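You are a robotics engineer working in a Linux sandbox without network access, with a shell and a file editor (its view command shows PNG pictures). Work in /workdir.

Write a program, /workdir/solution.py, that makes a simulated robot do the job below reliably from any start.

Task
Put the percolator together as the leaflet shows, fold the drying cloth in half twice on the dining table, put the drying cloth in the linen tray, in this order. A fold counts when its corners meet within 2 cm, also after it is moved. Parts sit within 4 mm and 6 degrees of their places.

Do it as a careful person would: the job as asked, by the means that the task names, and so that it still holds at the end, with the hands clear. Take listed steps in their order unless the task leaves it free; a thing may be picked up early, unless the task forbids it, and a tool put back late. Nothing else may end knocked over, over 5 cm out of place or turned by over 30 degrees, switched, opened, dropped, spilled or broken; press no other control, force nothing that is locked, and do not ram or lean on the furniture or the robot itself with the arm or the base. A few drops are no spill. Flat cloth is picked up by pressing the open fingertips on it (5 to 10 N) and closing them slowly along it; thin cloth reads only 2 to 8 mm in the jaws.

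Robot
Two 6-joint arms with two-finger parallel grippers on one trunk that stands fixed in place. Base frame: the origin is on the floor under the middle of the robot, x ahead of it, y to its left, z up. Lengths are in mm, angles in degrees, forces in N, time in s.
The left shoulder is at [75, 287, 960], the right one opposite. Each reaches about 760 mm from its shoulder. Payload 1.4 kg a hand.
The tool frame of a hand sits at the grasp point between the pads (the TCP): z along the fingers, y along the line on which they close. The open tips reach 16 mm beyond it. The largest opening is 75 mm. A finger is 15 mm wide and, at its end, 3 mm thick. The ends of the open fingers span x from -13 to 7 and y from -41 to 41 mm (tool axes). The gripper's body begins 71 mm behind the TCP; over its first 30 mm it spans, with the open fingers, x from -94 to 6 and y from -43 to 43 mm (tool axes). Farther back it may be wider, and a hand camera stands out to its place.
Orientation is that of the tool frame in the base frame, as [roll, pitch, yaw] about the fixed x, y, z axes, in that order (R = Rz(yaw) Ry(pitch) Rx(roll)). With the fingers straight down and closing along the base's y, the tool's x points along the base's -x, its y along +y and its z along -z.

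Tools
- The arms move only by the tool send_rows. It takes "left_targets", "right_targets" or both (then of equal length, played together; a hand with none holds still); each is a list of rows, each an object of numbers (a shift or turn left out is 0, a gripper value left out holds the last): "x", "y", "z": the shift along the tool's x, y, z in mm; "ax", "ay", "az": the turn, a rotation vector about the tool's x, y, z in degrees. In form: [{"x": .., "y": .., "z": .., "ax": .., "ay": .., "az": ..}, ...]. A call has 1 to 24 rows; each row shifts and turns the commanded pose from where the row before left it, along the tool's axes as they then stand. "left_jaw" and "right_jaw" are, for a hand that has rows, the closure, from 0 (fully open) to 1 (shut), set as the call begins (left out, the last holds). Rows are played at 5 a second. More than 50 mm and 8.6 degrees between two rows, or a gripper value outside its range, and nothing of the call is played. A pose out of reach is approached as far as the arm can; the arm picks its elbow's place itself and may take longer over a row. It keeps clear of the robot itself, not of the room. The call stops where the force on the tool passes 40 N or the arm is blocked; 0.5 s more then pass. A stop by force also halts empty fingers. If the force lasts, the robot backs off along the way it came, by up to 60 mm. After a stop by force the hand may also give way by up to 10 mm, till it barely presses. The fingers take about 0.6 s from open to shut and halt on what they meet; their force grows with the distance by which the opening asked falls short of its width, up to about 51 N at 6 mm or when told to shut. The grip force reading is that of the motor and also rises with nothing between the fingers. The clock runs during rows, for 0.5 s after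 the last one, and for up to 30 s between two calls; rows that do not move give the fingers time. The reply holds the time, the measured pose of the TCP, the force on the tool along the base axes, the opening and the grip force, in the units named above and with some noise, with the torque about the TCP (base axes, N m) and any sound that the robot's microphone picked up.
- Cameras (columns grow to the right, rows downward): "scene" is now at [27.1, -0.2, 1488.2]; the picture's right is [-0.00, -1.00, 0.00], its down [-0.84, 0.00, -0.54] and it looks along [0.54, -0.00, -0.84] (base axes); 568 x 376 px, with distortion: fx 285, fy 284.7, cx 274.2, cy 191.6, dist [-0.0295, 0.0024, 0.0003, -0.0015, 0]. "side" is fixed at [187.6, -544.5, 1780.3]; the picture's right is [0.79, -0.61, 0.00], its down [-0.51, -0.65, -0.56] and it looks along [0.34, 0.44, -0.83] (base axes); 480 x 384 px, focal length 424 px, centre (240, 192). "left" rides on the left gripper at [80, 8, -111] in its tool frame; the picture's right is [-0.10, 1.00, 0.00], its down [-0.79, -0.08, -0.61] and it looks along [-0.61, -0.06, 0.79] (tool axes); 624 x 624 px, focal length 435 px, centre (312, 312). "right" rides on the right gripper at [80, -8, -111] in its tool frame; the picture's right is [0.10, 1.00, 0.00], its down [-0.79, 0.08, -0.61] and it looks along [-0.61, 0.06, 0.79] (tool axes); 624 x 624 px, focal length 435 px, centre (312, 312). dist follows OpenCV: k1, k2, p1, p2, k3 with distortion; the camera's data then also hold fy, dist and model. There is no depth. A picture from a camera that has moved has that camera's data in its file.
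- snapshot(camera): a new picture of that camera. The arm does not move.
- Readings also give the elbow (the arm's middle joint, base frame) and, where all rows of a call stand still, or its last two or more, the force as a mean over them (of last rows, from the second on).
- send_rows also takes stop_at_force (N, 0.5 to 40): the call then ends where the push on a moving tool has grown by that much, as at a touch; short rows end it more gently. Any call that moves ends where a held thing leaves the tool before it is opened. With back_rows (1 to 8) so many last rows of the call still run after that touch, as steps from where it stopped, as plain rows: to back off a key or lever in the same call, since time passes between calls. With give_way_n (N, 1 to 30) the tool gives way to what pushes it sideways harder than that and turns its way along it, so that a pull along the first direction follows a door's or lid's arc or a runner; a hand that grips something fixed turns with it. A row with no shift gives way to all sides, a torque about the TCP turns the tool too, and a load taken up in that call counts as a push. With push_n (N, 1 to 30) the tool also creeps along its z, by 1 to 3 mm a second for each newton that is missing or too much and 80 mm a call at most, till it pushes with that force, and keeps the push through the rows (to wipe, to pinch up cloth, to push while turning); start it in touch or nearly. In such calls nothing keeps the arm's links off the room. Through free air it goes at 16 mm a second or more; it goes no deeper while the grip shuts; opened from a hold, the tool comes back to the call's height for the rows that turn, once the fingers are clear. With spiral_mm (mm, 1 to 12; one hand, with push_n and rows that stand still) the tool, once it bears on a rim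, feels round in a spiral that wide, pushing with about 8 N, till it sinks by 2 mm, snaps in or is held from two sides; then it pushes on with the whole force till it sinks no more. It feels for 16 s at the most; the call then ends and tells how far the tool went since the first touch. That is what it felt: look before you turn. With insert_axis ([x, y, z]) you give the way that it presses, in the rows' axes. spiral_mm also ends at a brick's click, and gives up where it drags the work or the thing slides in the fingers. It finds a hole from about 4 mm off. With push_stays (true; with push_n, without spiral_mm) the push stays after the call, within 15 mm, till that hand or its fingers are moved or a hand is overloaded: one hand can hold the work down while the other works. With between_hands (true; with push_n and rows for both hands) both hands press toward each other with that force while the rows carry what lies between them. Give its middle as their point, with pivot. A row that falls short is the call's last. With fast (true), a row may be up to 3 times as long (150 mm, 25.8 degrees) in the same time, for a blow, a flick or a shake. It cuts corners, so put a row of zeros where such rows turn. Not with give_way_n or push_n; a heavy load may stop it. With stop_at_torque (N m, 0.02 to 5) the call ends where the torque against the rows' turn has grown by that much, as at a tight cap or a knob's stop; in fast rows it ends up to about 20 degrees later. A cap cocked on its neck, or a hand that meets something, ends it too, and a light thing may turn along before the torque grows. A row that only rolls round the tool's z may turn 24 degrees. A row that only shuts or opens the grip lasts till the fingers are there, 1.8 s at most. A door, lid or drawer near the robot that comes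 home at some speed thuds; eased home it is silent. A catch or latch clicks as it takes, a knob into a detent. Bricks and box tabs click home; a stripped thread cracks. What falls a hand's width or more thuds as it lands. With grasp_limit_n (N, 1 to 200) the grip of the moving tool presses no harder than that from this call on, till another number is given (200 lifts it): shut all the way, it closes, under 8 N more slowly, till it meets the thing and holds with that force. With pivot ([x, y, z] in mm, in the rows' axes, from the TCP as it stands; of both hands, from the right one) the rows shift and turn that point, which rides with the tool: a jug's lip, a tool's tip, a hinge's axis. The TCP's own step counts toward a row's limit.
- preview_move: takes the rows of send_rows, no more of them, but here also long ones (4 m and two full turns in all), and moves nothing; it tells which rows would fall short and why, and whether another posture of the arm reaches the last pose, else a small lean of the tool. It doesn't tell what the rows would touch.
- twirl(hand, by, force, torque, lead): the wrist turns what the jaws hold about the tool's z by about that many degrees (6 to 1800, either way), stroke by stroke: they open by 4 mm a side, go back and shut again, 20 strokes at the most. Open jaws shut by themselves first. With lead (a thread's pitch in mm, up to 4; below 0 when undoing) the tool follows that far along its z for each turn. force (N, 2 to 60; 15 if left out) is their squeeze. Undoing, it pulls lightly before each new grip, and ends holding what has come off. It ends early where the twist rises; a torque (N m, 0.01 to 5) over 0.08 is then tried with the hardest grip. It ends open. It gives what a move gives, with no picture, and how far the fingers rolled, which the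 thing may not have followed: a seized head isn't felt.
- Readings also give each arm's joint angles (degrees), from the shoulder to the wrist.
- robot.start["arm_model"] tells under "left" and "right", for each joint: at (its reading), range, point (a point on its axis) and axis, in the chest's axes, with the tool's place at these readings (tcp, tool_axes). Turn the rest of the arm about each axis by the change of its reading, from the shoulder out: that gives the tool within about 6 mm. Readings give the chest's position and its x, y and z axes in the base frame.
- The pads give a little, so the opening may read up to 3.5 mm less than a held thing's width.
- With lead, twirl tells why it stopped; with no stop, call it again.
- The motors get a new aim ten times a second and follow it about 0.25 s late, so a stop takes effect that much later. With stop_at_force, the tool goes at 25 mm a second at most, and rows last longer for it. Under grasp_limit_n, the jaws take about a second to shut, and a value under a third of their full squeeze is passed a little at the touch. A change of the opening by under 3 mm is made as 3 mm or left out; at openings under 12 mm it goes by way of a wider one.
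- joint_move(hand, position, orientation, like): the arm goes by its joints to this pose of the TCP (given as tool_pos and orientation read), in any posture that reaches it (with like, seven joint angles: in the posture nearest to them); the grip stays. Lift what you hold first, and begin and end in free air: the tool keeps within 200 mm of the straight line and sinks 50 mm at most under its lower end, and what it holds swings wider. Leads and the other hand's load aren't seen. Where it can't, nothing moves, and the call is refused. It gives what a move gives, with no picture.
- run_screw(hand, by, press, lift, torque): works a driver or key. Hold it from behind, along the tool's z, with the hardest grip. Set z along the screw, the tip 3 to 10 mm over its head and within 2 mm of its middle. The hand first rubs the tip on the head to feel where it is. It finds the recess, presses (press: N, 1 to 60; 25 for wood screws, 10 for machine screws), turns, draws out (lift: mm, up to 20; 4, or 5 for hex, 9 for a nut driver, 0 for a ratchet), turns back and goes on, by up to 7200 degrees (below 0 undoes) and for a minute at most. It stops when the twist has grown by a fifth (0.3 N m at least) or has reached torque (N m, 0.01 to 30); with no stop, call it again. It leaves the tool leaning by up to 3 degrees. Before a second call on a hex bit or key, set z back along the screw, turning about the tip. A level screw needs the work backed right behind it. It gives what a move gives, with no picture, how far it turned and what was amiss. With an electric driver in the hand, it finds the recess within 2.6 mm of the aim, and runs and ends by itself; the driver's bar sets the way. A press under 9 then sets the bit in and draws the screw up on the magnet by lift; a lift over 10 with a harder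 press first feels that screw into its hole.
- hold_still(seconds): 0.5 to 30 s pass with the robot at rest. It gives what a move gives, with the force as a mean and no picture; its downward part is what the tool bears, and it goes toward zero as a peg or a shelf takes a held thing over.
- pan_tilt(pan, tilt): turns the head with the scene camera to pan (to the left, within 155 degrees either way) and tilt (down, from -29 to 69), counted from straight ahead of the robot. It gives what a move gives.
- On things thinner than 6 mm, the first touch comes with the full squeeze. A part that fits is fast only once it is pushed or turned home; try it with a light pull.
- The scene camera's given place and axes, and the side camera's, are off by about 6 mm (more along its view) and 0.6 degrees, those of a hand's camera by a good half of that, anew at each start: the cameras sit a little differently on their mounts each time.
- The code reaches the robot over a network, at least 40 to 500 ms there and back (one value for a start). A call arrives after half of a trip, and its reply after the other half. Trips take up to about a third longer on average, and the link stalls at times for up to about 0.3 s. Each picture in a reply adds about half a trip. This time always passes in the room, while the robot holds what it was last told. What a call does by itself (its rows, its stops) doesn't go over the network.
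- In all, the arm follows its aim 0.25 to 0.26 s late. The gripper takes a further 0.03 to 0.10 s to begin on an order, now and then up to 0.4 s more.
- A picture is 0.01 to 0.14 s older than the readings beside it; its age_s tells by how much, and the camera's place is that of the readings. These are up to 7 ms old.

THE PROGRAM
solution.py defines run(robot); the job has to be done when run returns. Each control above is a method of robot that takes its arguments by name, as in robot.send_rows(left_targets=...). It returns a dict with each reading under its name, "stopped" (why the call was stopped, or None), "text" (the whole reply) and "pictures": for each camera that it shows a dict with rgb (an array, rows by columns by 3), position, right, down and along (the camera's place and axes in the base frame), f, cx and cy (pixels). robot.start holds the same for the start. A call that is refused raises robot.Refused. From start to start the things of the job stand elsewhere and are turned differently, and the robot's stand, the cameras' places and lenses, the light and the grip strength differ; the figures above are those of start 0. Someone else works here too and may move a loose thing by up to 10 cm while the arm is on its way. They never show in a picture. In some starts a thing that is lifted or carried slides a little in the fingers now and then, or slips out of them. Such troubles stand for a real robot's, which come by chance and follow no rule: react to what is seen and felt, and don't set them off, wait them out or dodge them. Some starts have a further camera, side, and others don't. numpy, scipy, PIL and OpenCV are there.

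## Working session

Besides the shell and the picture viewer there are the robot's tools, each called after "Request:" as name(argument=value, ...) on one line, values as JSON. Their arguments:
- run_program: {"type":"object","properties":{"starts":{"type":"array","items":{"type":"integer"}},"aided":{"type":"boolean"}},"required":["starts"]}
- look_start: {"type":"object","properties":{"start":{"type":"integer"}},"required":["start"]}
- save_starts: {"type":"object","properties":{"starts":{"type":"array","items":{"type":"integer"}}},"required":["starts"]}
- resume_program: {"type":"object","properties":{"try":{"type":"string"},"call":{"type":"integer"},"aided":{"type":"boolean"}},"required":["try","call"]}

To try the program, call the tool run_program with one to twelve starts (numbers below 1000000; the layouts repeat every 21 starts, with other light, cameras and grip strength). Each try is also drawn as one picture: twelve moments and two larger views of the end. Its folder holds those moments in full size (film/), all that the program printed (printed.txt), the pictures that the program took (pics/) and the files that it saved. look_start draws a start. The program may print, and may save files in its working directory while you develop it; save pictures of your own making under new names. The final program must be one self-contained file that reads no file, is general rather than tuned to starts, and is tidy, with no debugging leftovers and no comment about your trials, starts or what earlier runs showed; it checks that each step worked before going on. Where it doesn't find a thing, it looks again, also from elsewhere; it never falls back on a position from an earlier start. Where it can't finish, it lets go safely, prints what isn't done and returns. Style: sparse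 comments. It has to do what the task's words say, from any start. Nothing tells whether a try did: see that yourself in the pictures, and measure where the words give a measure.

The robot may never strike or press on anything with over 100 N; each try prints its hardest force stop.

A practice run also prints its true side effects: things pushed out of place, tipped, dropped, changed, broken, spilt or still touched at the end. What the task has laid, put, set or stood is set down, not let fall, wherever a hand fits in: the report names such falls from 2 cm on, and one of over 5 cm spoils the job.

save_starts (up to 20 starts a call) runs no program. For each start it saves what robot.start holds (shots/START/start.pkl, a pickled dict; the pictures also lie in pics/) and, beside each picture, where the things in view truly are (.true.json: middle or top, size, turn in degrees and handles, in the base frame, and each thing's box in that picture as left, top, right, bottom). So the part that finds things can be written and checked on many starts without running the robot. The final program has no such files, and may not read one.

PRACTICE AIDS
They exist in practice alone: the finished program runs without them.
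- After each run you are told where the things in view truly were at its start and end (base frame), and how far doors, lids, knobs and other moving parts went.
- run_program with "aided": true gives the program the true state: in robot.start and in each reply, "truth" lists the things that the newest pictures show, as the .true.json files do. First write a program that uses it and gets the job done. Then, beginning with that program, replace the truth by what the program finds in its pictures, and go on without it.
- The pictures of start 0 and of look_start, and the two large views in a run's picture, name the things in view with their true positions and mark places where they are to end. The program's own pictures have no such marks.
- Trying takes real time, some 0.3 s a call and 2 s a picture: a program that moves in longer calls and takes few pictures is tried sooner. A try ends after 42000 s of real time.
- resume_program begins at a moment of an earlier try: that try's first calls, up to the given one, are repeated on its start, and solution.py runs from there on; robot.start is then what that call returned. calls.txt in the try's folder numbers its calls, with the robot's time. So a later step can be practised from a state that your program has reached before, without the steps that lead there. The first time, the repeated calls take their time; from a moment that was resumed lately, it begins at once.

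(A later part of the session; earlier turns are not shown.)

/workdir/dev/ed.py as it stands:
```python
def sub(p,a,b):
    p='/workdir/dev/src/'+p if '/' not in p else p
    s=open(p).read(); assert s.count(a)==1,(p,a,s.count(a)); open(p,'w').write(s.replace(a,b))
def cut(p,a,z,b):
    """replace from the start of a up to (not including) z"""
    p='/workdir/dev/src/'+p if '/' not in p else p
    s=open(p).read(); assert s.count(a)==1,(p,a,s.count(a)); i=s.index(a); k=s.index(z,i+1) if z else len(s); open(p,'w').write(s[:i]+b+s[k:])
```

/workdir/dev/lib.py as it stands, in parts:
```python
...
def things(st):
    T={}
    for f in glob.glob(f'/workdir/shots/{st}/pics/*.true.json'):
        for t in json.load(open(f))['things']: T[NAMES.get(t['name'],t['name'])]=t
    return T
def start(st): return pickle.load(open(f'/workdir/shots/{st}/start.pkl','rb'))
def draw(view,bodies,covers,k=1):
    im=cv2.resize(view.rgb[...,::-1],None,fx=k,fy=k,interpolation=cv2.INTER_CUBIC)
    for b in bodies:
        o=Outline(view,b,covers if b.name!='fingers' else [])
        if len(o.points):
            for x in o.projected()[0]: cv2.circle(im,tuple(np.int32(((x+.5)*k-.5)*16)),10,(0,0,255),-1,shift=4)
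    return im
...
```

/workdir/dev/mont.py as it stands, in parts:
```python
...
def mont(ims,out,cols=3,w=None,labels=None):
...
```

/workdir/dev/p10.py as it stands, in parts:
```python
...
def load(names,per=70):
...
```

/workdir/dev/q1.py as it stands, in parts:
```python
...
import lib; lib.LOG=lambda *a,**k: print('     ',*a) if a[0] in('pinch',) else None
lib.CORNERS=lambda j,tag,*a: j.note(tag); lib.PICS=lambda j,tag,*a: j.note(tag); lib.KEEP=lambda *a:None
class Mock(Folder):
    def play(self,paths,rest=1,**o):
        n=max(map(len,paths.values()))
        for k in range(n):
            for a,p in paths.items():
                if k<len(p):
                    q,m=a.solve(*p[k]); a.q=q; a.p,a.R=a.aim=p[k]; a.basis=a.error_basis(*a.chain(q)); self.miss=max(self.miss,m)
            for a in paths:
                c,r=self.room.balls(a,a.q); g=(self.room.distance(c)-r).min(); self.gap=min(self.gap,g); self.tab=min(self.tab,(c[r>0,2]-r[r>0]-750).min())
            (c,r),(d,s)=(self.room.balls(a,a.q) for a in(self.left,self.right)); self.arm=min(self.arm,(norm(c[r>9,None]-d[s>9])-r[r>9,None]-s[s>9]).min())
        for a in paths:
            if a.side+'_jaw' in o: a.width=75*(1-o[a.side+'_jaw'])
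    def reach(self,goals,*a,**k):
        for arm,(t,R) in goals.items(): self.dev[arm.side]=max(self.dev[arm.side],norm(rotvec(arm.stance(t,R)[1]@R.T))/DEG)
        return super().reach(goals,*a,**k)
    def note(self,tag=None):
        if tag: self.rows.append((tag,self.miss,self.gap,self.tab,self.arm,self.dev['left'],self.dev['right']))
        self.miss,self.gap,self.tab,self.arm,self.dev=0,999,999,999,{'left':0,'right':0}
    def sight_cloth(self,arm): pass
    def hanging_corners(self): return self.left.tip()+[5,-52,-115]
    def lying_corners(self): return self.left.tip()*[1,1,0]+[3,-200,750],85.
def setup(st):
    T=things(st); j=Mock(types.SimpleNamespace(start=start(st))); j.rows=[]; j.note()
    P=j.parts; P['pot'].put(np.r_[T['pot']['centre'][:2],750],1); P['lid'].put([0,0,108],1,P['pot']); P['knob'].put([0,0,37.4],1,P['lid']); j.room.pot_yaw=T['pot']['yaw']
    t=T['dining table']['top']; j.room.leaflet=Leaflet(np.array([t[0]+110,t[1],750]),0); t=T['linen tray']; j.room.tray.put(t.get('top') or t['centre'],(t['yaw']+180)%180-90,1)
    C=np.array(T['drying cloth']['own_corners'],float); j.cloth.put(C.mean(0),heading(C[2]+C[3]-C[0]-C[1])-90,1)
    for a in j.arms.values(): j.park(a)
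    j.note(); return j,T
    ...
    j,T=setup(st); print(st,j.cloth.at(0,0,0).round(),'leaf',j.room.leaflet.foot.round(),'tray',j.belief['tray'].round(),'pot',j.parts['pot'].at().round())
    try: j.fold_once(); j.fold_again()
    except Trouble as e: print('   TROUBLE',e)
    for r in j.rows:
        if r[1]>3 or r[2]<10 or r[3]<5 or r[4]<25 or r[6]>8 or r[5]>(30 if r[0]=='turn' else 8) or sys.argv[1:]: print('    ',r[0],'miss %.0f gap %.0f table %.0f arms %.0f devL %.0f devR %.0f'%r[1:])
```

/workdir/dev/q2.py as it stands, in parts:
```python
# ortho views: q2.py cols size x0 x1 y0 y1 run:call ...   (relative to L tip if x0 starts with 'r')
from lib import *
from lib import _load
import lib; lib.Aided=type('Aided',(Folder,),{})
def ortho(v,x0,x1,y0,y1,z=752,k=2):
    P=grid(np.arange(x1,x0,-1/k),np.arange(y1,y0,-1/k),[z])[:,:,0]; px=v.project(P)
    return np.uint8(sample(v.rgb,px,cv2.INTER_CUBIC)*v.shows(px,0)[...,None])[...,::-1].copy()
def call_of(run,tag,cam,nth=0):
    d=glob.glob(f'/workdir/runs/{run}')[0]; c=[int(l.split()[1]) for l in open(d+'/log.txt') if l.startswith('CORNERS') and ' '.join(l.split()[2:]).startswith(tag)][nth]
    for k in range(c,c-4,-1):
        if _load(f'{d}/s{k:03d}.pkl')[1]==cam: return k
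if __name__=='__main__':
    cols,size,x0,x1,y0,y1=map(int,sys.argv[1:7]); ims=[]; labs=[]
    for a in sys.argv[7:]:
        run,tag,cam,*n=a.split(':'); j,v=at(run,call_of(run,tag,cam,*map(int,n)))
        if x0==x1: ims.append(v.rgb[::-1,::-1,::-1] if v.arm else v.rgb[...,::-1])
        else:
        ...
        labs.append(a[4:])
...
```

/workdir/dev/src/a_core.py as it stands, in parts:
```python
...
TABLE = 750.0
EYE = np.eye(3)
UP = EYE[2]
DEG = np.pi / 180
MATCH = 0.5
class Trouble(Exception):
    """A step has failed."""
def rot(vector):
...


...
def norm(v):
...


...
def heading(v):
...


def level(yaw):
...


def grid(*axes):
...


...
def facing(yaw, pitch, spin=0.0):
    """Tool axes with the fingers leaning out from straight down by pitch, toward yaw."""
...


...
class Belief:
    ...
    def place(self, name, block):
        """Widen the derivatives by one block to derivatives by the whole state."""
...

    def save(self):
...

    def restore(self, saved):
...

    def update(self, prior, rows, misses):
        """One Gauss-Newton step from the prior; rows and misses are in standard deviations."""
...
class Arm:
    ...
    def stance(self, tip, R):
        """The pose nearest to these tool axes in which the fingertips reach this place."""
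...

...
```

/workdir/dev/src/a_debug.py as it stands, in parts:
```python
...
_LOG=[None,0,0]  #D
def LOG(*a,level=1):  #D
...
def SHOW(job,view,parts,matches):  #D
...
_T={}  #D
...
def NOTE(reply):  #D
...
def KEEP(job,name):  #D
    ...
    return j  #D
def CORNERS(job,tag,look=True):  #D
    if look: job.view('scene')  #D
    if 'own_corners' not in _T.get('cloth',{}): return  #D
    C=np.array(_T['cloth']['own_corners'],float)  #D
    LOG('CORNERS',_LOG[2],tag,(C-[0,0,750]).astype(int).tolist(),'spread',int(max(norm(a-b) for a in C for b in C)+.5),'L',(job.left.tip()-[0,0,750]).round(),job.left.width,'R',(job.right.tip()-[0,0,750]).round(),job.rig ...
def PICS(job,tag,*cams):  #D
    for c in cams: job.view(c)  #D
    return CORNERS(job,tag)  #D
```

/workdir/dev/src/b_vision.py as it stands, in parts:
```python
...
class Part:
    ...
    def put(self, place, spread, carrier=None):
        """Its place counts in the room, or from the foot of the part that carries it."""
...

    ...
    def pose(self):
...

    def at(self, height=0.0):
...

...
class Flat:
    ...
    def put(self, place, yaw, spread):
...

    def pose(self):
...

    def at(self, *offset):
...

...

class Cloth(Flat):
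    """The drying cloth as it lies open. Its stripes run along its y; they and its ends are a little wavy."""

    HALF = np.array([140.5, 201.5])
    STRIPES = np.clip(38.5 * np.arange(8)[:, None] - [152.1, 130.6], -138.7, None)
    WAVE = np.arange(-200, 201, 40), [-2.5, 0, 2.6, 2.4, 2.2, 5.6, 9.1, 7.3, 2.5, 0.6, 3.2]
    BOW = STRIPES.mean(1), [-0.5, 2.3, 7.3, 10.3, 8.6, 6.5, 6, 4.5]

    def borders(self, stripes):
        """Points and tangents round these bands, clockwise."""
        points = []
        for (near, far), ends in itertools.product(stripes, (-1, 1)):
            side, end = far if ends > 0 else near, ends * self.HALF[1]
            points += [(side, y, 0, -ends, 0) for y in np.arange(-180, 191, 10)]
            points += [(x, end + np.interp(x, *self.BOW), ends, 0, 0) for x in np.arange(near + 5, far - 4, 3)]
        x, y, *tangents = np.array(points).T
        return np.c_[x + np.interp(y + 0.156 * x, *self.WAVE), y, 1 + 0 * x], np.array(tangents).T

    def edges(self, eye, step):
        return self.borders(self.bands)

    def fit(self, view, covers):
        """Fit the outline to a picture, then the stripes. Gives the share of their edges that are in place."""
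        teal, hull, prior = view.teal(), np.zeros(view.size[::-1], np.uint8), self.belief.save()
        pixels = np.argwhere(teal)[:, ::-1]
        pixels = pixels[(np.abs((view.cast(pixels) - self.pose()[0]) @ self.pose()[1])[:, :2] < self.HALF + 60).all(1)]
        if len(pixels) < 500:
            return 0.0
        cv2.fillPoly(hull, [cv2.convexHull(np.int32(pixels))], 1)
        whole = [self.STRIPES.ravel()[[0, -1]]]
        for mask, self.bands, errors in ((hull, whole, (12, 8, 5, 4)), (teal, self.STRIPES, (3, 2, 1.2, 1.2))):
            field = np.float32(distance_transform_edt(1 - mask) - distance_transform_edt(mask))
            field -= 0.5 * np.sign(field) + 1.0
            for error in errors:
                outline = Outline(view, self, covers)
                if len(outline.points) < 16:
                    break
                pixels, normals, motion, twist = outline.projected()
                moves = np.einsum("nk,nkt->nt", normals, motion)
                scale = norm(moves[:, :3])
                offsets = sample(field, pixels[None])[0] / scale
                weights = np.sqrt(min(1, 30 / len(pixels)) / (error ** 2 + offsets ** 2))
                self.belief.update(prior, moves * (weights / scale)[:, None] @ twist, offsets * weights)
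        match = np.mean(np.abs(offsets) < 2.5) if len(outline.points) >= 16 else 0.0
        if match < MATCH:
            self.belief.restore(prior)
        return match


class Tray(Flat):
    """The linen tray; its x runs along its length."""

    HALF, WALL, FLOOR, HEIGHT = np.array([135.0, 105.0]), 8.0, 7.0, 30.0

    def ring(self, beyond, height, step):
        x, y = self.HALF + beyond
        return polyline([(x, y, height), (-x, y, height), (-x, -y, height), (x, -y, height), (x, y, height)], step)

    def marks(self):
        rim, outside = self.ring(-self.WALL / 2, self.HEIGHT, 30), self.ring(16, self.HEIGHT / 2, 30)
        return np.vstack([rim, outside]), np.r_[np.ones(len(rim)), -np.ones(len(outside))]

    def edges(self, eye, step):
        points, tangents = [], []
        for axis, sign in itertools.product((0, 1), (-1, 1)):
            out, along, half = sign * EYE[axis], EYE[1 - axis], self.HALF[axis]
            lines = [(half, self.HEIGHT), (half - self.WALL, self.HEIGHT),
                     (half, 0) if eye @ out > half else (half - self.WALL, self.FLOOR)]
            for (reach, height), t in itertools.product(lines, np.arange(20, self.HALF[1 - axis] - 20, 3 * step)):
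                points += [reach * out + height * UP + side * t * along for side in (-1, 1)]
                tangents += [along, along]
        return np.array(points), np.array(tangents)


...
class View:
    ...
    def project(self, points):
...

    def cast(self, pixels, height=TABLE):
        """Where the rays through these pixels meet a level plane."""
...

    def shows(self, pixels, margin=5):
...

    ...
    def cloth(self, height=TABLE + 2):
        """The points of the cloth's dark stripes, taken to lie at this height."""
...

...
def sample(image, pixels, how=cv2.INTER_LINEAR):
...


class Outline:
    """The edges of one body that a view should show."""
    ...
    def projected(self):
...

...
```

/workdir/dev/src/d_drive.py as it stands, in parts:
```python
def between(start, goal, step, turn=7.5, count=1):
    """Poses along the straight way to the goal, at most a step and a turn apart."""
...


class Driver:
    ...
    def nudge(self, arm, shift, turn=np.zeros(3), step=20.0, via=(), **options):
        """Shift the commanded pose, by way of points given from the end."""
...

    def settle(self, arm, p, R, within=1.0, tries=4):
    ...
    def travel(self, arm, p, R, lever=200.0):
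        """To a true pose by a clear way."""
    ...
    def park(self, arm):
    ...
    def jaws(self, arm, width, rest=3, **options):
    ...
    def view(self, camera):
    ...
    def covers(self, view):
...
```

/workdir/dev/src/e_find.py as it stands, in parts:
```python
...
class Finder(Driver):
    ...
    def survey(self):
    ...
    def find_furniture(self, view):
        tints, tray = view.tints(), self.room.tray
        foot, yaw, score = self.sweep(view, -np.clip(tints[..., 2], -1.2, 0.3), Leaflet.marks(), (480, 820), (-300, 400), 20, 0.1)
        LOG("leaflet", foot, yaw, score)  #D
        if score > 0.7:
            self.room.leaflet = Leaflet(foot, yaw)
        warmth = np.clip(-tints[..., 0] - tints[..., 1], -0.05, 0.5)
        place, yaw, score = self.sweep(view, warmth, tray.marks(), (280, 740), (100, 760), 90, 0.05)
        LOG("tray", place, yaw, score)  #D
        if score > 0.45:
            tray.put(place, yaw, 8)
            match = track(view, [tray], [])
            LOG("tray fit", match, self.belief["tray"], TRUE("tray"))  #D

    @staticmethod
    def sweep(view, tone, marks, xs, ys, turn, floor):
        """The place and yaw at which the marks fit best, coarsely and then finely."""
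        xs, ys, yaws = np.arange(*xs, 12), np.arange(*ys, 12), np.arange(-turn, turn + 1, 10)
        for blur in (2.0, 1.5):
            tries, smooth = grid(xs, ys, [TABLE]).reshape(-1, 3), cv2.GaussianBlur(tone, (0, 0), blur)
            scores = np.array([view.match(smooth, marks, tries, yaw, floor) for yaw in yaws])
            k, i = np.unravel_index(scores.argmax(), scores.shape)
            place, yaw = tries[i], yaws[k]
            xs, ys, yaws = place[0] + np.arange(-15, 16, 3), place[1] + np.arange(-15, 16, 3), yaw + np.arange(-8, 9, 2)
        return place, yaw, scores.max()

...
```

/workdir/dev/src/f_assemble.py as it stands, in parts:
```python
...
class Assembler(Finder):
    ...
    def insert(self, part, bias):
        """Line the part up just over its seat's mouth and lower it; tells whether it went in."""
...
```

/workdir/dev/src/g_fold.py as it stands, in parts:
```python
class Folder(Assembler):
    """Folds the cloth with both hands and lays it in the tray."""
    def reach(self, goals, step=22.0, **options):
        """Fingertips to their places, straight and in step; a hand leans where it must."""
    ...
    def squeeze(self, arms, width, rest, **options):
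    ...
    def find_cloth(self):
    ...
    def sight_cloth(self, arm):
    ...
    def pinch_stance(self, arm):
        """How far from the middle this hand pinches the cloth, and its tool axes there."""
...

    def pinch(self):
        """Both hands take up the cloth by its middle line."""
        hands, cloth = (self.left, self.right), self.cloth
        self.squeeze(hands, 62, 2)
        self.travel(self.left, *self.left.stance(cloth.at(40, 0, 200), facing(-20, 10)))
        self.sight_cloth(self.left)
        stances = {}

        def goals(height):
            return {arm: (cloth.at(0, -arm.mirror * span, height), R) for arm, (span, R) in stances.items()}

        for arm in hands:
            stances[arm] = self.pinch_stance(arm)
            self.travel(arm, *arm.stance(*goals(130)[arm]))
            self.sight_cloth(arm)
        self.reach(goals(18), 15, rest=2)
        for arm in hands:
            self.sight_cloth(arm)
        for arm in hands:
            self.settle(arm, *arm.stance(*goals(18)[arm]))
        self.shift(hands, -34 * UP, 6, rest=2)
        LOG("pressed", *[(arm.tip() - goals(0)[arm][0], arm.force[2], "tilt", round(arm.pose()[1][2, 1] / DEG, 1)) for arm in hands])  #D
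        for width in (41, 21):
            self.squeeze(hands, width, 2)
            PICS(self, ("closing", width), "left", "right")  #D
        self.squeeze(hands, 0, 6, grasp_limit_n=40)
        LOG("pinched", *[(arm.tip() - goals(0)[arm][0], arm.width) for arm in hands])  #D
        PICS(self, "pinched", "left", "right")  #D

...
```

```bash
cd /workdir/dev; python3 - <<'E'
from ed import *
cut('b_vision.py','class Cloth(Flat):','class Tray(Flat):','''class Cloth(Flat):
    """The drying cloth, or the part of it that lies on top. Its stripes run along its y; they and its ends are wavy."""

    HALF = np.array([140.5, 201.5])
    STRIPES = np.clip(38.5 * np.arange(8)[:, None] - [152.1, 130.6], -138.7, None)
    WAVE = np.arange(-200, 201, 40), [-2.5, 0, 2.6, 2.4, 2.2, 5.6, 9.1, 7.3, 2.5, 0.6, 3.2]
    BOW = STRIPES.mean(1), [-0.5, 2.3, 7.3, 10.3, 8.6, 6.5, 6, 4.5]
    CORNER = np.array([140.7, -199.3, 0])

    def unwaved(self, x, y):
        return x - np.interp(y + 0.156 * x, *self.WAVE), y - np.interp(x, *self.BOW)

    def dark(self, x, y):
        x, y = self.unwaved(x, y)
        return ((self.STRIPES[:, 0] < x[..., None]) & (x[..., None] < self.STRIPES[:, 1])).any(-1) & (np.abs(y) < self.HALF[1])

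    def edges(self, eye, step):
        """Points and tangents round the bands that are being fitted, clockwise."""
        points = []
        for (near, far), ends in itertools.product(self.bands, (-1, 1)):
            side, end = far if ends > 0 else near, ends * self.HALF[1]
            points += [(side, y, 0, -ends, 0) for y in np.arange(-180, 191, 10)]
            points += [(x, end + np.interp(x, *self.BOW), ends, 0, 0) for x in np.arange(near + 5, far - 4, 3)]
        x, y, *tangents = np.array([point for point in points if self.span[0] < point[1] < self.span[1]]).T
        return np.c_[x + np.interp(y + 0.156 * x, *self.WAVE), y, self.height + 0 * x], np.array(tangents).T

    def align(self, view, covers, prior, mask, errors, bands, span=(-250, 250), height=1.0):
        """Fit these bands to a mask. Gives the share of their edges that are in place."""
        self.bands, self.span, self.height = bands, span, height
        field = np.float32(distance_transform_edt(1 - mask) - distance_transform_edt(mask))
        field -= 0.5 * np.sign(field) + 1.0
        for error in errors:
            outline = Outline(view, self, covers)
            if len(outline.points) < 16:
                return 0.0
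            pixels, normals, motion, twist = outline.projected()
            moves = np.einsum("nk,nkt->nt", normals, motion)
            scale = norm(moves[:, :3])
            offsets = sample(field, pixels[None])[0] / scale
            weights = np.sqrt(min(1, 30 / len(pixels)) / (error ** 2 + offsets ** 2))
            self.belief.update(prior, moves * (weights / scale)[:, None] @ twist, offsets * weights)
        return np.mean(np.abs(offsets) < 2.5)

    def fit(self, view, covers):
        """Fit the open cloth to a picture, by its outline and then by its stripes."""
        teal, hull, prior = view.teal(), np.zeros(view.size[::-1], np.uint8), self.belief.save()
        pixels = np.argwhere(teal)[:, ::-1]
        pixels = pixels[(np.abs((view.cast(pixels) - self.pose()[0]) @ self.pose()[1])[:, :2] < self.HALF + 60).all(1)]
        if len(pixels) < 500:
            return 0.0
        cv2.fillPoly(hull, [cv2.convexHull(np.int32(pixels))], 1)
        self.align(view, covers, prior, hull, (12, 8, 5, 4), [self.STRIPES.ravel()[[0, -1]]])
        match = self.align(view, covers, prior, teal, (3, 2, 1.2, 1.2), self.STRIPES)
        if match < MATCH:
            self.belief.restore(prior)
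        return match

    def flap_marks(self, half, height):
        """Points round the free corner that lies on top: of the far half (1) after one fold, of the near (-1) after two."""
        points = grid(np.arange(-115, 30, 4), np.arange(-30, 100, 6), [height]).reshape(-1, 3)
        return points, np.where(self.dark(*(half * (points + self.CORNER)).T[:2]), 1.0, -1.0)

    def fit_flap(self, view, covers, half, corner, yaw, height):
        """Fit the layer on top, from a guess at its free corner. Gives that corner, the layer's axes and the match."""
        self.put(corner - rot(UP * yaw * DEG) @ self.CORNER, yaw + 90 * (1 - half), 6)
        bands = self.STRIPES[4:] if half > 0 else self.STRIPES[:3]
        match = self.align(view, covers, self.belief.save(), view.teal(), (4, 3, 2, 1.2, 1.2), bands,
                           sorted([-250 * half, -105 * half]), height)
        return self.at(*half * self.CORNER), rot(UP * heading(half * self.pose()[1][:, 1]) * DEG), match


''')
E
cat > p16.py <<'E'
from q2 import *
ims=[];labs=[]
for s in (2,12,13,11):
  for tag,cam,half in (('turned','scene',1),('folded','left',-1)):
    run=f'093_start{s}'; j,v=at(run,call_of(run,tag,cam)); C=np.array(j.T['cloth']['own_corners'],float)
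    j0,_=at(run,call_of(run,"('closing', 41)",'left') if 0 else [int(l.split()[1]) for l in open(f'/workdir/runs/{run}/log.txt') if l.startswith('CORNERS') and 'pinched' in l][0] if 0 else call_of(run,'fold1','scene'))
    C0=np.array(json.loads([l for l in open(f'/workdir/runs/{run}/log.txt') if ' flat ' in l and l.startswith('CORN')][0].split('flat')[1].split('spread')[0]),float)+[.5,0,0]
    off=(j0.cloth.at(0,0,0)-C0.mean(0))*[1,1,0]
    h=3 if half>0 else 7; g=C[1]*[1,1,0]+[15,-12,750]; t=time.time()
    O,yaw,sc=j.sweep(v,np.float32(v.teal()),j.cloth.flap_marks(half,h),(g[0]-60,g[0]+60),(g[1]-60,g[1]+60),20,0.1)
    O2,A,m=j.cloth.fit_flap(v,j.covers(v),half,O,yaw,h)
    print(s,tag,'off',off[:2],'sweep',(O-off-C[1 if half>0 else 3])[:2],yaw,round(sc,2),'fit',(O2-off-C[1 if half>0 else 3])[:2],heading(A[:,0]).round(1),round(m,2),round(time.time()-t,1))
    im=draw(v,[j.cloth],j.covers(v),4 if cam=='scene' else 1); c=np.int32(v.project(O2+[-50,50,0])*(4 if cam=='scene' else 1)); ims.append(cv2.getRectSubPix(im,(400,400),tuple(map(float,c)))); labs.append(f'{s} {tag}')
mont(ims,'/workdir/pics/m.png',4,350,labs)
E
python3 p16.py
```

```text
2 turned off [-7.98  1.65] sweep [1.98 4.35] -2 0.88 fit [1.49 1.3 ] 87.7 0.85 0.2
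2 folded off [-7.98  1.65] sweep [8.98 3.35] 0 0.91 fit [8.15 3.13] 89.7 0.88 0.2
12 turned off [-4.09 -9.18] sweep [1.09 3.18] -2 0.87 fit [-0.26  0.4 ] 88.1 0.83 0.1
12 folded off [-4.09 -9.18] sweep [ 2.09 -5.82] -2 0.91 fit [4.2  2.24] 89.7 0.94 0.2
13 turned off [ 4.32 -0.91] sweep [1.68 3.91] 2 0.88 fit [1.33 0.87] 91.1 0.74 0.2
13 folded off [ 4.32 -0.91] sweep [0.68 1.91] -6 0.95 fit [1.63 3.53] 84.6 1.0 0.2
11 turned off [-1.95 -0.1 ] sweep [1.95 0.1 ] -6 0.89 fit [ 0.84 -0.63] 83.6 0.65 0.2
11 folded off [-1.95 -0.1 ] sweep [2.95 4.1 ] -2 0.88 fit [3.14 6.75] 88.6 0.84 0.2
```

View /workdir/pics/m.png

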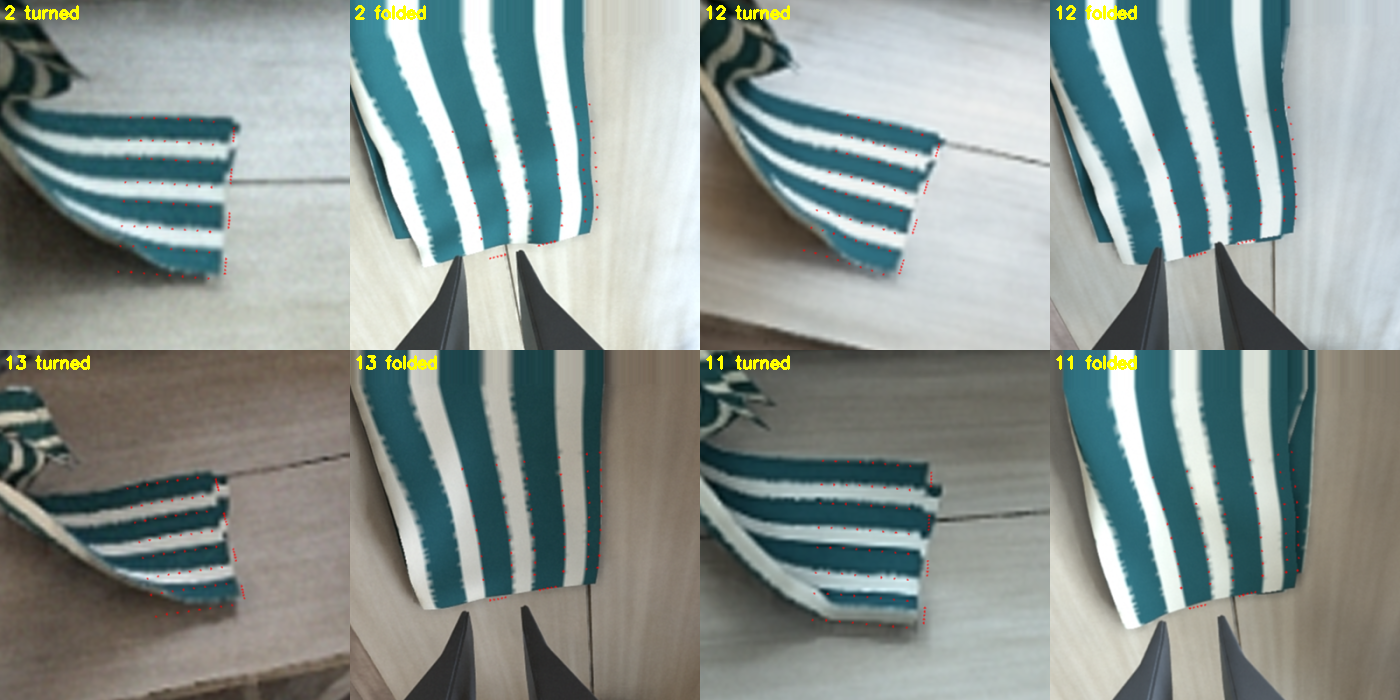

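```bash
cd /workdir/dev; cp src/g_fold.py old_g_fold_093.py; python3 - <<'E'
from ed import *
cut('g_fold.py','    def pinch(self):',None,'''    def holding(self, arm, least=1.2):
        return least < arm.width < least + 3

    def pinch(self):
        """Both hands take up the cloth by its middle line; tells whether they have it."""
        hands, cloth, stances = (self.left, self.right), self.cloth, {}

        def goals(height):
            return {arm: (cloth.at(PAR("px", 0), -arm.mirror * span, height), R) for arm, (span, R) in stances.items()}

        self.squeeze(hands, PAR("w", 62), 2)
        self.travel(self.left, *self.left.stance(cloth.at(40, 0, 200), facing(-20, 10)))
        self.sight_cloth(self.left)
        for arm in hands:
            stances[arm] = self.pinch_stance(arm)
            self.travel(arm, *arm.stance(*goals(130)[arm]))
            self.sight_cloth(arm)
        self.reach(goals(18), 15, rest=2)
        for arm in hands:
            self.sight_cloth(arm)
        for arm in hands:
            self.settle(arm, *arm.stance(*goals(18)[arm]))
        # The arms are softer the farther they reach.
        depths = {arm: 18 + norm((arm.tip() - arm.base)[:2]) ** 2 / PAR("soft", 7500) for arm in hands}
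        self.play({arm: between(arm.aim, (arm.aim[0] - depths[arm] * UP, arm.aim[1]), 20, count=6) for arm in hands}, rest=2)
        LOG("pressed", *[(arm.tip() - goals(0)[arm][0], arm.force[2], "tilt", round(arm.pose()[1][2, 1] / DEG, 1)) for arm in hands])  #D
        for share in (2 / 3, 1 / 3):
            self.squeeze(hands, share * PAR("w", 62), 2)
        self.squeeze(hands, 0, 6, grasp_limit_n=40)
        LOG("pinched", *[(arm.tip() - goals(0)[arm][0], arm.width) for arm in hands])  #D
        PICS(self, "pinched", "left", "right", look=False)  #D
        if all(map(self.holding, hands)):
            return True
        self.squeeze(hands, PAR("w", 62), 5)
        self.shift(hands, 70 * UP, 15)
        return False

    def fold_once(self):
        """Lift the cloth by its middle and lay it down toward the robot. The left hand keeps its hold."""
        hands = self.left, self.right
        middle, axes = self.cloth.pose()
        holds = {arm: ((arm.tip() - middle) @ axes[:, 1] - PAR("pull", 3) * arm.mirror, axes.T @ arm.pose()[1]) for arm in hands}
        crease = np.array([max(345, self.room.leaflet.foot[0] - 300), middle[1] + 30, TABLE])
        roll, drag = PAR("roll", 0), PAR("drag", 0)
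        for place, R, roll in ((middle + 70 * UP, axes, 0), (middle + 140 * UP, axes, 0), (crease + [170 + drag, 0, 140], EYE, 0),
                               (crease + [100 + drag, 0, 105], EYE, roll / 2), (crease + [drag, 0, 9], EYE, roll), (crease + PAR("z1", 6) * UP, EYE, roll)):
            self.reach({arm: (place + span * R[:, 1], rot(-roll * DEG * EYE[1]) @ R @ tool) for arm, (span, tool) in holds.items()}, 25)
            if not all(map(self.holding, hands)):
                raise Trouble("the cloth slipped out of the fingers")
        self.jaws(self.right, 19, rest=5)
        self.nudge(self.right, -50 * self.right.pose()[1][:, 2])
        self.travel(self.right, np.array([250, self.right.tip()[1] - 250, 1000.0]), facing(0, 10))
        PICS(self, "strip", "left", look=False)  #D

    def turn(self):
        """The left hand lifts its end of the strip and turns it over like a page."""
        hold = self.left.tip() * [1, 1, 0] + TABLE * UP
        for shift, yaw, pitch in (([10, 0, 100], 80, 0), ([40, 0, 175], 20, 0), ([70, -20, 180], -50, 0),
                                  ([85, -40, 175], -100, 0), ([85, -40, 183], -100, 20)):
            self.reach({self.left: (hold + shift, facing(yaw, pitch))}, 25)

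    def find_flap(self, view, half, guess, height, yaw=0.0):
        """The free corner of the layer on top, and axes: outward across the stripes, and along them to the crease."""
        corner, yaw, score = self.sweep(view, np.float32(view.teal()), self.cloth.flap_marks(half, height),
                                        guess[0] + np.array([-60, 60]), guess[1] + np.array([-60, 60]), yaw + np.arange(-20, 21, 10), 0.1)
        LOG("flap", corner, yaw, score)  #D
        if score < 0.55:
            raise Trouble("the cloth does not lie as it should")
        corner, axes, match = self.cloth.fit_flap(view, self.covers(view), half, corner, yaw, height)
        SHOW(self, view, [self.cloth], {"cloth": match})  #D
        return corner, axes

    def clamp(self, place):
        """The right hand takes the two corners that hang from the left."""
        arm, R = self.right, facing(80, 63)
        self.jaws(arm, 75)
        self.travel(arm, *arm.stance(place - 90 * level(80) + 10 * UP, R))
        self.reach({arm: (place, R)}, 10)
        self.settle(arm, *arm.stance(place, R))
        self.jaws(arm, 30, rest=2)
        self.jaws(arm, 0, rest=6, grasp_limit_n=40)

    def held_corner(self):
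        """Where the corner stands out of the right hand's jaws, in their plane, from the fingertips."""
        view, (_, R), tip = self.view("left"), self.right.pose(), self.right.tip()
        offsets = grid(np.arange(-20, 70, 0.5), [0], np.arange(-60, 30, 0.5))[:, 0]
        pixels = view.project(tip + offsets @ R.T)
        teal = np.uint8((sample(np.float32(view.teal()), pixels) > 0.5) & view.shows(pixels, 0))
        points = offsets[cv2.morphologyEx(teal, cv2.MORPH_OPEN, np.ones((3, 3))) > 0]
        return points[(points @ [0.7, 0, -0.7]).argmax()] if len(points) > 200 else None

    def lay(self, corner, axes, held, steps):
        """Both hands carry their end of the strip over the other end."""
        yaw = heading(axes[:, 1])
        for l_place, pitch, roll, r_place, tip, turn in steps:
            R = rot(axes @ [-tip, turn, 0] * DEG) @ facing(yaw - 22, 90, -90)
            self.reach({self.left: (corner + axes @ l_place, rot(-roll * DEG * axes[:, 1]) @ facing(yaw - 180, pitch)),
                        self.right: (corner + axes @ r_place - R @ held * [1, 1, 0], R)}, 20)
        return corner + axes @ r_place - R @ held * [1, 1, 0], R

    def fold_again(self):
        left, right = self.left, self.right
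        self.turn()
        corner, axes = self.find_flap(self.view("scene"), 1, left.tip() + [5, -200, 0], 3)
        CORNERS(self, "turned", False); LOG("lying", corner, heading(axes[:, 1]), "hang", np.mean(_T["cloth"]["own_corners"][2:], 0) + self.off - left.tip() if "cloth" in _T else "")  #D
        KEEP(self, "turned")  #D
        self.clamp(left.tip() + [0, PAR("cy", -50), -84])
        self.lay(corner, axes, np.zeros(3), [([-70, 188, 178], 25, 10, [-15, 155, 100], 15, 55), ([-85, 180, 165], 30, 10, [-22, 150, 105], 35, 0)])
        held = self.held_corner()
        CORNERS(self, "held", False); LOG("held", held, right.width, *[(c + self.off - right.tip()) @ right.pose()[1] for c in _T.get("cloth", {}).get("own_corners", [])[2:]])  #D
        aim = corner + axes @ [PAR("ax", -3), PAR("ay", 2), 0]
        goal = self.lay(aim, axes, held, [([-107, 165, 135], 28, 35, [0, 122, 112], 35, 10), ([-112, 110, 100], 28, 45, [0, 66, 88], 35, 20),
                                          ([-112, 65, 50], 28, 45, [0, 20, 42], 35, 22), ([-112, 45, 22], 28, 45, [0, 0, 14], 35, 22)])
        self.jaws(left, 20, rest=5)
        self.nudge(left, axes @ [-15, 0, 30], step=15)
        self.reach({left: (corner + axes @ [-70, 150, 150], facing(heading(axes[:, 1]) - 180, 0))}, left_jaw=0.0)
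        self.settle(right, *right.stance(*goal), within=1.5, tries=2)
        PICS(self, "left off", "left", look=False)  #D
        self.jaws(right, 12, rest=5)
        self.nudge(right, 3 * UP - 40 * level(heading(axes[:, 1]) - 23), step=8)
        self.nudge(right, axes @ [0, -10, 80])
        return corner, axes

    def scoop(self, corner, axes):
        """The right hand pins the corners while the left slides a finger under the second crease and shuts on it."""
        left, right, view = self.left, self.right, self.view("left")
        corner, axes = self.find_flap(view, -1, corner, 7, heading(axes[:, 0]))
        across, along, _ = ((view.cloth(TABLE + 6) - corner) @ axes).T
        length = np.percentile(along[(np.abs(across + PAR("b", 35)) < 30) & (along < 260)], 99.8)
        CORNERS(self, "folded", False); LOG("length", length, heading(axes[:, 1]))  #D
        edge, R = corner + axes @ [-PAR("b", 35), length, 0], facing(heading(axes[:, 1]) - 180, 60, -90)

        def lower_tip(depth, height, width):
            return edge + axes @ [0, -depth, height] + width / 2 * R[:, 1] * np.sign(R[2, 1]), R

        self.jaws(left, 55, rest=1)
        self.travel(left, *left.stance(*lower_tip(-20, 50, 55)))
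        pin = corner + axes @ [-40, 40, 24], facing(60, 35)
        self.jaws(right, 0, rest=1)
        self.travel(right, *right.stance(pin[0] + 20 * UP, pin[1]))
        self.reach({right: pin, left: lower_tip(-20, 8, 55)}, 10)
        self.settle(right, *right.stance(*pin), within=2, tries=2)
        self.settle(left, *left.stance(*lower_tip(-20, 8, 55)))
        self.nudge(right, -PAR("pin", 28) * UP, step=6)
        self.nudge(left, -13 * UP, step=4)
        self.nudge(left, -(20 + PAR("d", 40)) * axes[:, 1], step=5)
        PICS(self, "scooped", "left", look=False); LOG("  at", (left.tip() - lower_tip(PAR("d", 40), 0, 55)[0]) @ axes, left.force, (right.tip() - corner) @ axes, right.force)  #D
        for before, width in zip((55, 32, 24, 16, 8), (32, 24, 16, 8, 3)):
            shift = lower_tip(0, 1, width)[0] - lower_tip(0, 0, before)[0]
            self.nudge(left, shift, step=30, left_jaw=1 - width / 75 if width > 3 else 1.0, rest=1 if width > 3 else 6, grasp_limit_n=40)
        PICS(self, "gripped", "left", look=False)  #D
        self.nudge(right, axes @ [0, -20, 60], step=15)
        self.park(right)
        return axes

    def carry(self, axes):
        """Lift the cloth till it hangs, and draw it into the tray, corners first."""
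        arm, tray = self.left, self.room.tray
        hold, yaw = arm.tip(), heading(axes[:, 1]) - 180
        for back, height, pitch in ((15, 80, 45), (90, 230, 30)):
            self.reach({arm: (hold + axes @ [0, -back, height], facing(yaw, pitch, -90))})
        PICS(self, "hang", "scene", look=False)  #D
        middle, axes = tray.pose()
        axes = rot(UP * ((heading(axes[:, 0]) + 90) % 180 - 90) * DEG)
        for ahead, height, pitch in ((95, 238, 45), (85, 178, 35), (20, 113, 35), (PAR("end", -65), 20, 35)):
            self.reach({arm: (middle + axes @ [ahead, PAR("side", 25), height], facing(heading(axes[:, 0]), pitch, -90))})
        self.jaws(arm, 20, rest=5)
        self.nudge(arm, axes @ [-25, 0, 30], step=15)
        self.nudge(arm, 70 * UP, step=15)
        self.jaws(arm, 75, rest=1)
        self.reach({arm: (middle + axes @ [-50, 0, 160], facing(heading(axes[:, 0]), 0))})
        C = PICS(self, "RESULT", "left", look=False); LOG("in tray", (C.mean(0) + self.off - middle) @ axes if C is not None else "", _T.get("cloth", {}).get("top_z"))  #D

    def do_cloth(self):
        for _ in range(3):
            self.find_cloth()
            self.off = (self.cloth.at(0, 0, 0) - np.mean(_T["cloth"]["own_corners"], 0)) * [1, 1, 0] if "cloth" in _T else 0; C0 = np.mean(_T["cloth"]["own_corners"], 0) if "cloth" in _T else 0; KEEP(self, "flat")  #D
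            if self.pinch():
                break
        self.off = (self.cloth.at(0, 0, 0) - C0) * [1, 1, 0]  #D
        self.fold_once()
        if PAR("stop", 0) == 1: return CORNERS(self, "end")  #D
        self.flap = self.fold_again()
        KEEP(self, "folded")  #D
        self.carry(self.scoop(*self.flap))
''')
sub('e_find.py','(480, 820), (-300, 400), 20, 0.1)','(480, 820), (-300, 400), range(-20, 21, 10), 0.1)')
sub('e_find.py','(280, 740), (100, 760), 90, 0.05)','(280, 740), (100, 760), range(-90, 90, 10), 0.05)')
sub('e_find.py','xs, ys, turn, floor):','xs, ys, yaws, floor):')
sub('e_find.py','xs, ys, yaws = np.arange(*xs, 12), np.arange(*ys, 12), np.arange(-turn, turn + 1, 10)','xs, ys = np.arange(*xs, 12), np.arange(*ys, 12)')
sub('b_vision.py','rot(UP * heading(half * self.pose()[1][:, 1]) * DEG), match','rot(UP * heading(half * self.pose()[1][:, 0]) * DEG), match')
cut('a_debug.py','def CORNERS(',None,'''def CORNERS(job,tag,look=True):  #D
    if look: job.view('scene')  #D
    if 'own_corners' not in _T.get('cloth',{}): return  #D
    C=np.array(_T['cloth']['own_corners'],float); D=C[[0,2,3]]-C[1]  #D
    LOG('CORNERS',_LOG[2],tag,'spread',int(max(norm(a-b) for a in C for b in C)+.5),'O',(C[1]+getattr(job,'off',0)-[0,0,750]).round(),'rel',D.astype(int).tolist(),'43',(C[3]-C[2]).astype(int).tolist(),'L',(job.left.tip()-[0,0,750]).round(),job.left.width,'R',(job.right.tip()-[0,0,750]).round(),job.right.width); return C  #D
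def PICS(job,tag,*cams,look=True):  #D
    for c in cams: job.view(c)  #D
    return CORNERS(job,tag,look)  #D
_PAR={}  #D
def PAR(name,value): return _PAR.get(name,value)  #D
''')
E
cat > x35.py <<'E'


def fake(j):
    P=j.parts; P['lid'].put([0,0,108],1,P['pot']); P['knob'].put([0,0,37.4],1,P['lid'])
def layout(robot):
    import json,glob
    for t in robot.start['truth']:
        if t['name']=='drying cloth': c=np.mean(t['own_corners'],0)
    L=json.load(open('/workdir/dev/layouts.json')); return int(np.argmin(norm(np.array(L)-c[:2])))
def nextpar(key):
    import json,os
    Q=json.load(open('/workdir/dev/queue.json')); q=Q.get(str(key),Q.get('*',[{}]))
    for k in range(999):
        try: os.close(os.open(f'/workdir/dev/taken/{key}_{k}',os.O_CREAT|os.O_EXCL)); break
        except FileExistsError: pass
    _PAR.update(Q.get('all',{})); _PAR.update(q[k%len(q)]); LOG('PAR',key,str(_PAR))
def run(robot):
    NOTE(robot.start); _LOG[2]=0; nextpar(layout(robot)); j=Folder(robot)
    try:
        j.survey(); fake(j); j.do_cloth()
    except Trouble as e: print('GAVE UP',e); LOG('GAVE UP',e)
E
cat > ../par.sh <<'E'
#!/bin/bash
rm -rf /workdir/dev/taken; mkdir /workdir/dev/taken; python3 -c "
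import json,sys; json.dump(eval(sys.argv[1]),open('/workdir/dev/queue.json','w'))" "$1"
E
chmod +x ../par.sh; python3 - <<'E'
import sys; sys.path.insert(0,'/workdir/dev')
from lib import *
json.dump([np.mean(things(s)['drying cloth']['own_corners'],0)[:2].tolist() for s in range(21)],open('/workdir/dev/layouts.json','w'))
print(np.round(json.load(open('/workdir/dev/layouts.json'))).tolist())
E
python3 - <<'E'
from ed import *
p='/workdir/dev/q1.py'
sub(p,"lib.CORNERS=lambda j,tag,*a: j.note(tag); lib.PICS=lambda j,tag,*a: j.note(tag)","lib.CORNERS=lambda j,tag,*a,**k: j.note(tag); lib.PICS=lambda j,tag,*a,**k: j.note(tag)")
cut(p,"    def hanging_corners","def setup","""    off=0
    def holding(self,*a): return True
    def view(self,c): return types.SimpleNamespace(cloth=lambda h: self.O+np.array([[-35,196,0.]])@self.A.T)
    def find_flap(self,view,half,guess,*a):
        if half>0: self.O,self.A=self.left.tip()*[1,1,0]+[5,-200,750],rot(UP*-3*DEG)
        return self.O,self.A
    def held_corner(self): return np.array([20,0,-15.])
""")
sub(p,"j.fold_once(); j.fold_again()","j.pinch(); j.fold_once(); j.carry(j.scoop(*j.fold_again()))")
sub(p,"class Mock","import os; lib._PAR.update(eval(os.environ.get('P','{}')))\nclass Mock")
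sub(p,"30 if r[0]=='turn'","30 if r[0]=='turned'")
E
time P="dict(roll=35,drag=20)" python3 q1.py | grep -v pinch\ 
```

```text
[[490.0, 41.0], [443.0, 35.0], [372.0, 36.0], [422.0, 86.0], [455.0, 40.0], [407.0, 88.0], [472.0, 36.0], [422.0, 36.0], [449.0, -24.0], [448.0, 40.0], [426.0, 116.0], [398.0, -16.0], [411.0, 120.0], [434.0, -84.0], [408.0, -3.0], [454.0, -60.0], [502.0, -28.0], [485.0, 45.0], [450.0, -10.0], [455.0, -68.0], [472.0, -14.0]]
0 [490.  41. 750.] leaf [681.  30. 750.] tray [539. 421.  -0.] pot [ 544. -252.  750.]
     pinched miss 0 gap 9 table 54 arms 108 devL 0 devR 0
     strip miss 0 gap 16 table 51 arms 100 devL 4 devR 16
     scooped miss 0 gap 8 table 24 arms 96 devL 0 devR 0
     RESULT miss 0 gap -11 table 65 arms 600 devL 2 devR 0
1 [443.  35. 750.] leaf [681.  30. 750.] tray [465. 404.   0.] pot [ 507. -254.  750.]
     strip miss 0 gap 5 table 51 arms 101 devL 4 devR 16
     scooped miss 0 gap -3 table 24 arms 96 devL 0 devR 0
     RESULT miss 0 gap -11 table 65 arms 593 devL 0 devR 0
2 [372.  36. 750.] leaf [581.  30. 750.] tray [417. 411.  -0.] pot [ 456. -267.  750.]
     strip miss 0 gap 22 table 51 arms 95 devL 0 devR 9
     scooped miss 0 gap -1 table 24 arms 96 devL 0 devR 0
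     RESULT miss 0 gap -11 table 65 arms 577 devL 0 devR 0
3 [422.  86. 750.] leaf [631.  80. 750.] tray [541. 474.   0.] pot [ 438. -211.  750.]
     pinched miss 0 gap 0 table 50 arms 82 devL 0 devR 0
     strip miss 0 gap 17 table 44 arms 71 devL 0 devR 17
     scooped miss 0 gap 9 table 24 arms 96 devL 0 devR 0
     gripped miss 0 gap 9 table 6 arms 125 devL 0 devR 0
     RESULT miss 0 gap -11 table 65 arms 622 devL 5 devR 0
4 [455.  40. 750.] leaf [631.  30. 750.] tray [436. 393.  -0.] pot [ 443. -278.  750.]
     strip miss 0 gap 18 table 51 arms 95 devL 0 devR 9
     scooped miss 0 gap -18 table 24 arms 96 devL 0 devR 0
     gripped miss 0 gap -5 table 6 arms 125 devL 0 devR 0
     RESULT miss 0 gap -11 table 65 arms 580 devL 0 devR 0
5 [407.  88. 750.] leaf [631.  80. 750.] tray [425. 466.   0.] pot [ 438. -215.  750.]
     strip miss 0 gap 18 table 51 arms 91 devL 0 devR 14
     scooped miss 0 gap 6 table 24 arms 96 devL 0 devR 0
     gripped miss 0 gap 9 table 6 arms 125 devL 0 devR 0
     RESULT miss 0 gap -11 table 65 arms 623 devL 0 devR 0
6 [472.  36. 750.] leaf [681.  30. 750.] tray [556. 380.  -0.] pot [ 487. -236.  750.]
     pinched miss 0 gap -9 table 39 arms 75 devL 0 devR 0
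     strip miss 0 gap 10 table 37 arms 62 devL 4 devR 20
     folded miss 0 gap 5 table 38 arms 92 devL 0 devR 0
     scooped miss 0 gap -9 table 24 arms 96 devL 0 devR 0
     gripped miss 0 gap 6 table 6 arms 125 devL 0 devR 0
     RESULT miss 0 gap -11 table 65 arms 596 devL 4 devR 0
7 [422.  36. 750.] leaf [631.  30. 750.] tray [513. 429.   0.] pot [ 507. -241.  750.]
     strip miss 0 gap 28 table 51 arms 95 devL 0 devR 9
     scooped miss 0 gap 6 table 24 arms 96 devL 0 devR 0
     RESULT miss 0 gap -11 table 65 arms 578 devL 0 devR 0
8 [449. -24. 750.] leaf [681. -20. 750.] tray [471. 368.   0.] pot [ 490. -292.  750.]
     pinched miss 0 gap 1 table 44 arms 81 devL 0 devR 0
     strip miss 0 gap 19 table 37 arms 70 devL 5 devR 14
     folded miss 12 gap 3 table 37 arms 86 devL 0 devR 0
     RESULT miss 0 gap -11 table 65 arms 541 devL 0 devR 0
9 [448.  40. 750.] leaf [631.  30. 750.] tray [528. 390.   0.] pot [ 454. -232.  750.]
     pinched miss 0 gap -6 table 43 arms 69 devL 0 devR 0
     strip miss 0 gap 13 table 37 arms 56 devL 0 devR 14
     folded miss 0 gap 5 table 38 arms 92 devL 0 devR 0
     scooped miss 0 gap -18 table 24 arms 96 devL 0 devR 0
     gripped miss 0 gap -12 table 6 arms 125 devL 0 devR 0
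     RESULT miss 0 gap -11 table 65 arms 580 devL 0 devR 0
10 [426. 116. 750.] leaf [631. 130. 750.] tray [520. 511.  -0.] pot [ 439. -165.  750.]
     pinched miss 0 gap -3 table 39 arms 65 devL 0 devR 0
     strip miss 0 gap 16 table 37 arms 50 devL 0 devR 23
     scooped miss 0 gap 9 table 24 arms 96 devL 0 devR 0
     gripped miss 0 gap 4 table 6 arms 125 devL 0 devR 0
     RESULT miss 0 gap -11 table 65 arms 648 devL 4 devR 0
11 [398. -16. 750.] leaf [581. -20. 750.] tray [441. 362.  -0.] pot [ 409. -320.  750.]
     pinched miss 0 gap 4 table 63 arms 104 devL 0 devR 0
     folded miss 3 gap 41 table 38 arms 90 devL 0 devR 0
     scooped miss 0 gap 6 table 24 arms 93 devL 0 devR 0
     RESULT miss 0 gap -11 table 65 arms 532 devL 0 devR 0
12 [411. 120. 750.] leaf [631. 130. 750.] tray [474. 523.  -0.] pot [ 463. -155.  750.]
     pinched miss 0 gap -2 table 48 arms 72 devL 0 devR 0
     strip miss 0 gap 14 table 44 arms 61 devL 0 devR 22
     scooped miss 0 gap 9 table 24 arms 96 devL 0 devR 0
     gripped miss 0 gap 4 table 6 arms 125 devL 0 devR 0
     RESULT miss 0 gap -11 table 65 arms 653 devL 0 devR 0
13 [434. -84. 750.] leaf [631. -70. 750.] tray [467. 276.  -0.] pot [ 439. -365.  750.]
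     pinched miss 0 gap 4 table 47 arms 86 devL 0 devR 0
     folded miss 18 gap 13 table 36 arms 76 devL 0 devR 0
     scooped miss 0 gap -4 table 24 arms 79 devL 0 devR 0
     RESULT miss 0 gap -11 table 65 arms 473 devL 0 devR 0
14 [408.  -3. 750.] leaf [631. -20. 750.] tray [466. 351.   0.] pot [ 443. -269.  750.]
     pinched miss 0 gap 5 table 48 arms 72 devL 0 devR 0
     strip miss 0 gap 10 table 37 arms 61 devL 0 devR 9
     folded miss 0 gap -2 table 38 arms 92 devL 0 devR 0
     scooped miss 0 gap -13 table 24 arms 95 devL 0 devR 0
     gripped miss 0 gap 4 table 6 arms 125 devL 0 devR 0
     RESULT miss 0 gap -11 table 65 arms 544 devL 0 devR 0
15 [454. -60. 750.] leaf [631. -70. 750.] tray [491. 305.  -0.] pot [ 435. -353.  750.]
     pinched miss 0 gap 1 table 53 arms 103 devL 0 devR 0
     folded miss 17 gap 25 table 37 arms 80 devL 0 devR 0
     scooped miss 0 gap -3 table 24 arms 83 devL 0 devR 0
     RESULT miss 0 gap -11 table 65 arms 495 devL 0 devR 0
16 [502. -28. 750.] leaf [681. -20. 750.] tray [510. 322.  -0.] pot [ 496. -295.  750.]
     pinched miss 0 gap -7 table 36 arms 90 devL 0 devR 0
     strip miss 0 gap 12 table 37 arms 71 devL 5 devR 13
     folded miss 13 gap 4 table 37 arms 85 devL 0 devR 0
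     scooped miss 0 gap -7 table 24 arms 88 devL 0 devR 0
     gripped miss 0 gap 8 table 6 arms 125 devL 0 devR 0
     RESULT miss 0 gap -11 table 65 arms 538 devL 0 devR 0
17 [485.  45. 750.] leaf [681.  30. 750.] tray [508. 390.  -0.] pot [ 499. -245.  750.]
     pinched miss 0 gap -1 table 44 arms 87 devL 0 devR 0
     strip miss 0 gap 13 table 44 arms 72 devL 4 devR 19
     scooped miss 0 gap -13 table 24 arms 96 devL 0 devR 0
     gripped miss 0 gap 3 table 6 arms 125 devL 0 devR 0
     RESULT miss 0 gap -11 table 65 arms 603 devL 0 devR 0
18 [450. -10. 750.] leaf [631. -20. 750.] tray [509. 374.   0.] pot [ 437. -325.  750.]
     pinched miss 0 gap 4 table 58 arms 112 devL 0 devR 0
     scooped miss 0 gap 4 table 24 arms 95 devL 0 devR 0
     RESULT miss 0 gap -11 table 65 arms 538 devL 0 devR 0
19 [455. -68. 750.] leaf [681. -70. 750.] tray [527. 277.  -0.] pot [ 526. -344.  750.]
     pinched miss 0 gap 1 table 48 arms 117 devL 0 devR 0
     strip miss 0 gap 13 table 45 arms 116 devL 6 devR 9
     folded miss 16 gap 30 table 36 arms 79 devL 0 devR 0
     scooped miss 0 gap -10 table 24 arms 82 devL 0 devR 0
     gripped miss 0 gap 5 table 6 arms 125 devL 0 devR 0
     RESULT miss 0 gap -11 table 65 arms 501 devL 0 devR 0
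20 [472. -14. 750.] leaf [681. -20. 750.] tray [539. 365.   0.] pot [ 496. -326.  750.]
     pinched miss 0 gap 5 table 56 arms 112 devL 0 devR 0
     strip miss 0 gap 14 table 51 arms 107 devL 5 devR 11
     folded miss 8 gap 47 table 37 arms 88 devL 0 devR 0
     scooped miss 0 gap -12 table 24 arms 91 devL 0 devR 0
     gripped miss 0 gap -9 table 6 arms 125 devL 0 devR 0
     RESULT miss 0 gap -11 table 65 arms 550 devL 1 devR 0
real	1m30.028s
user	1m28.212s
sys	0m0.315s
```

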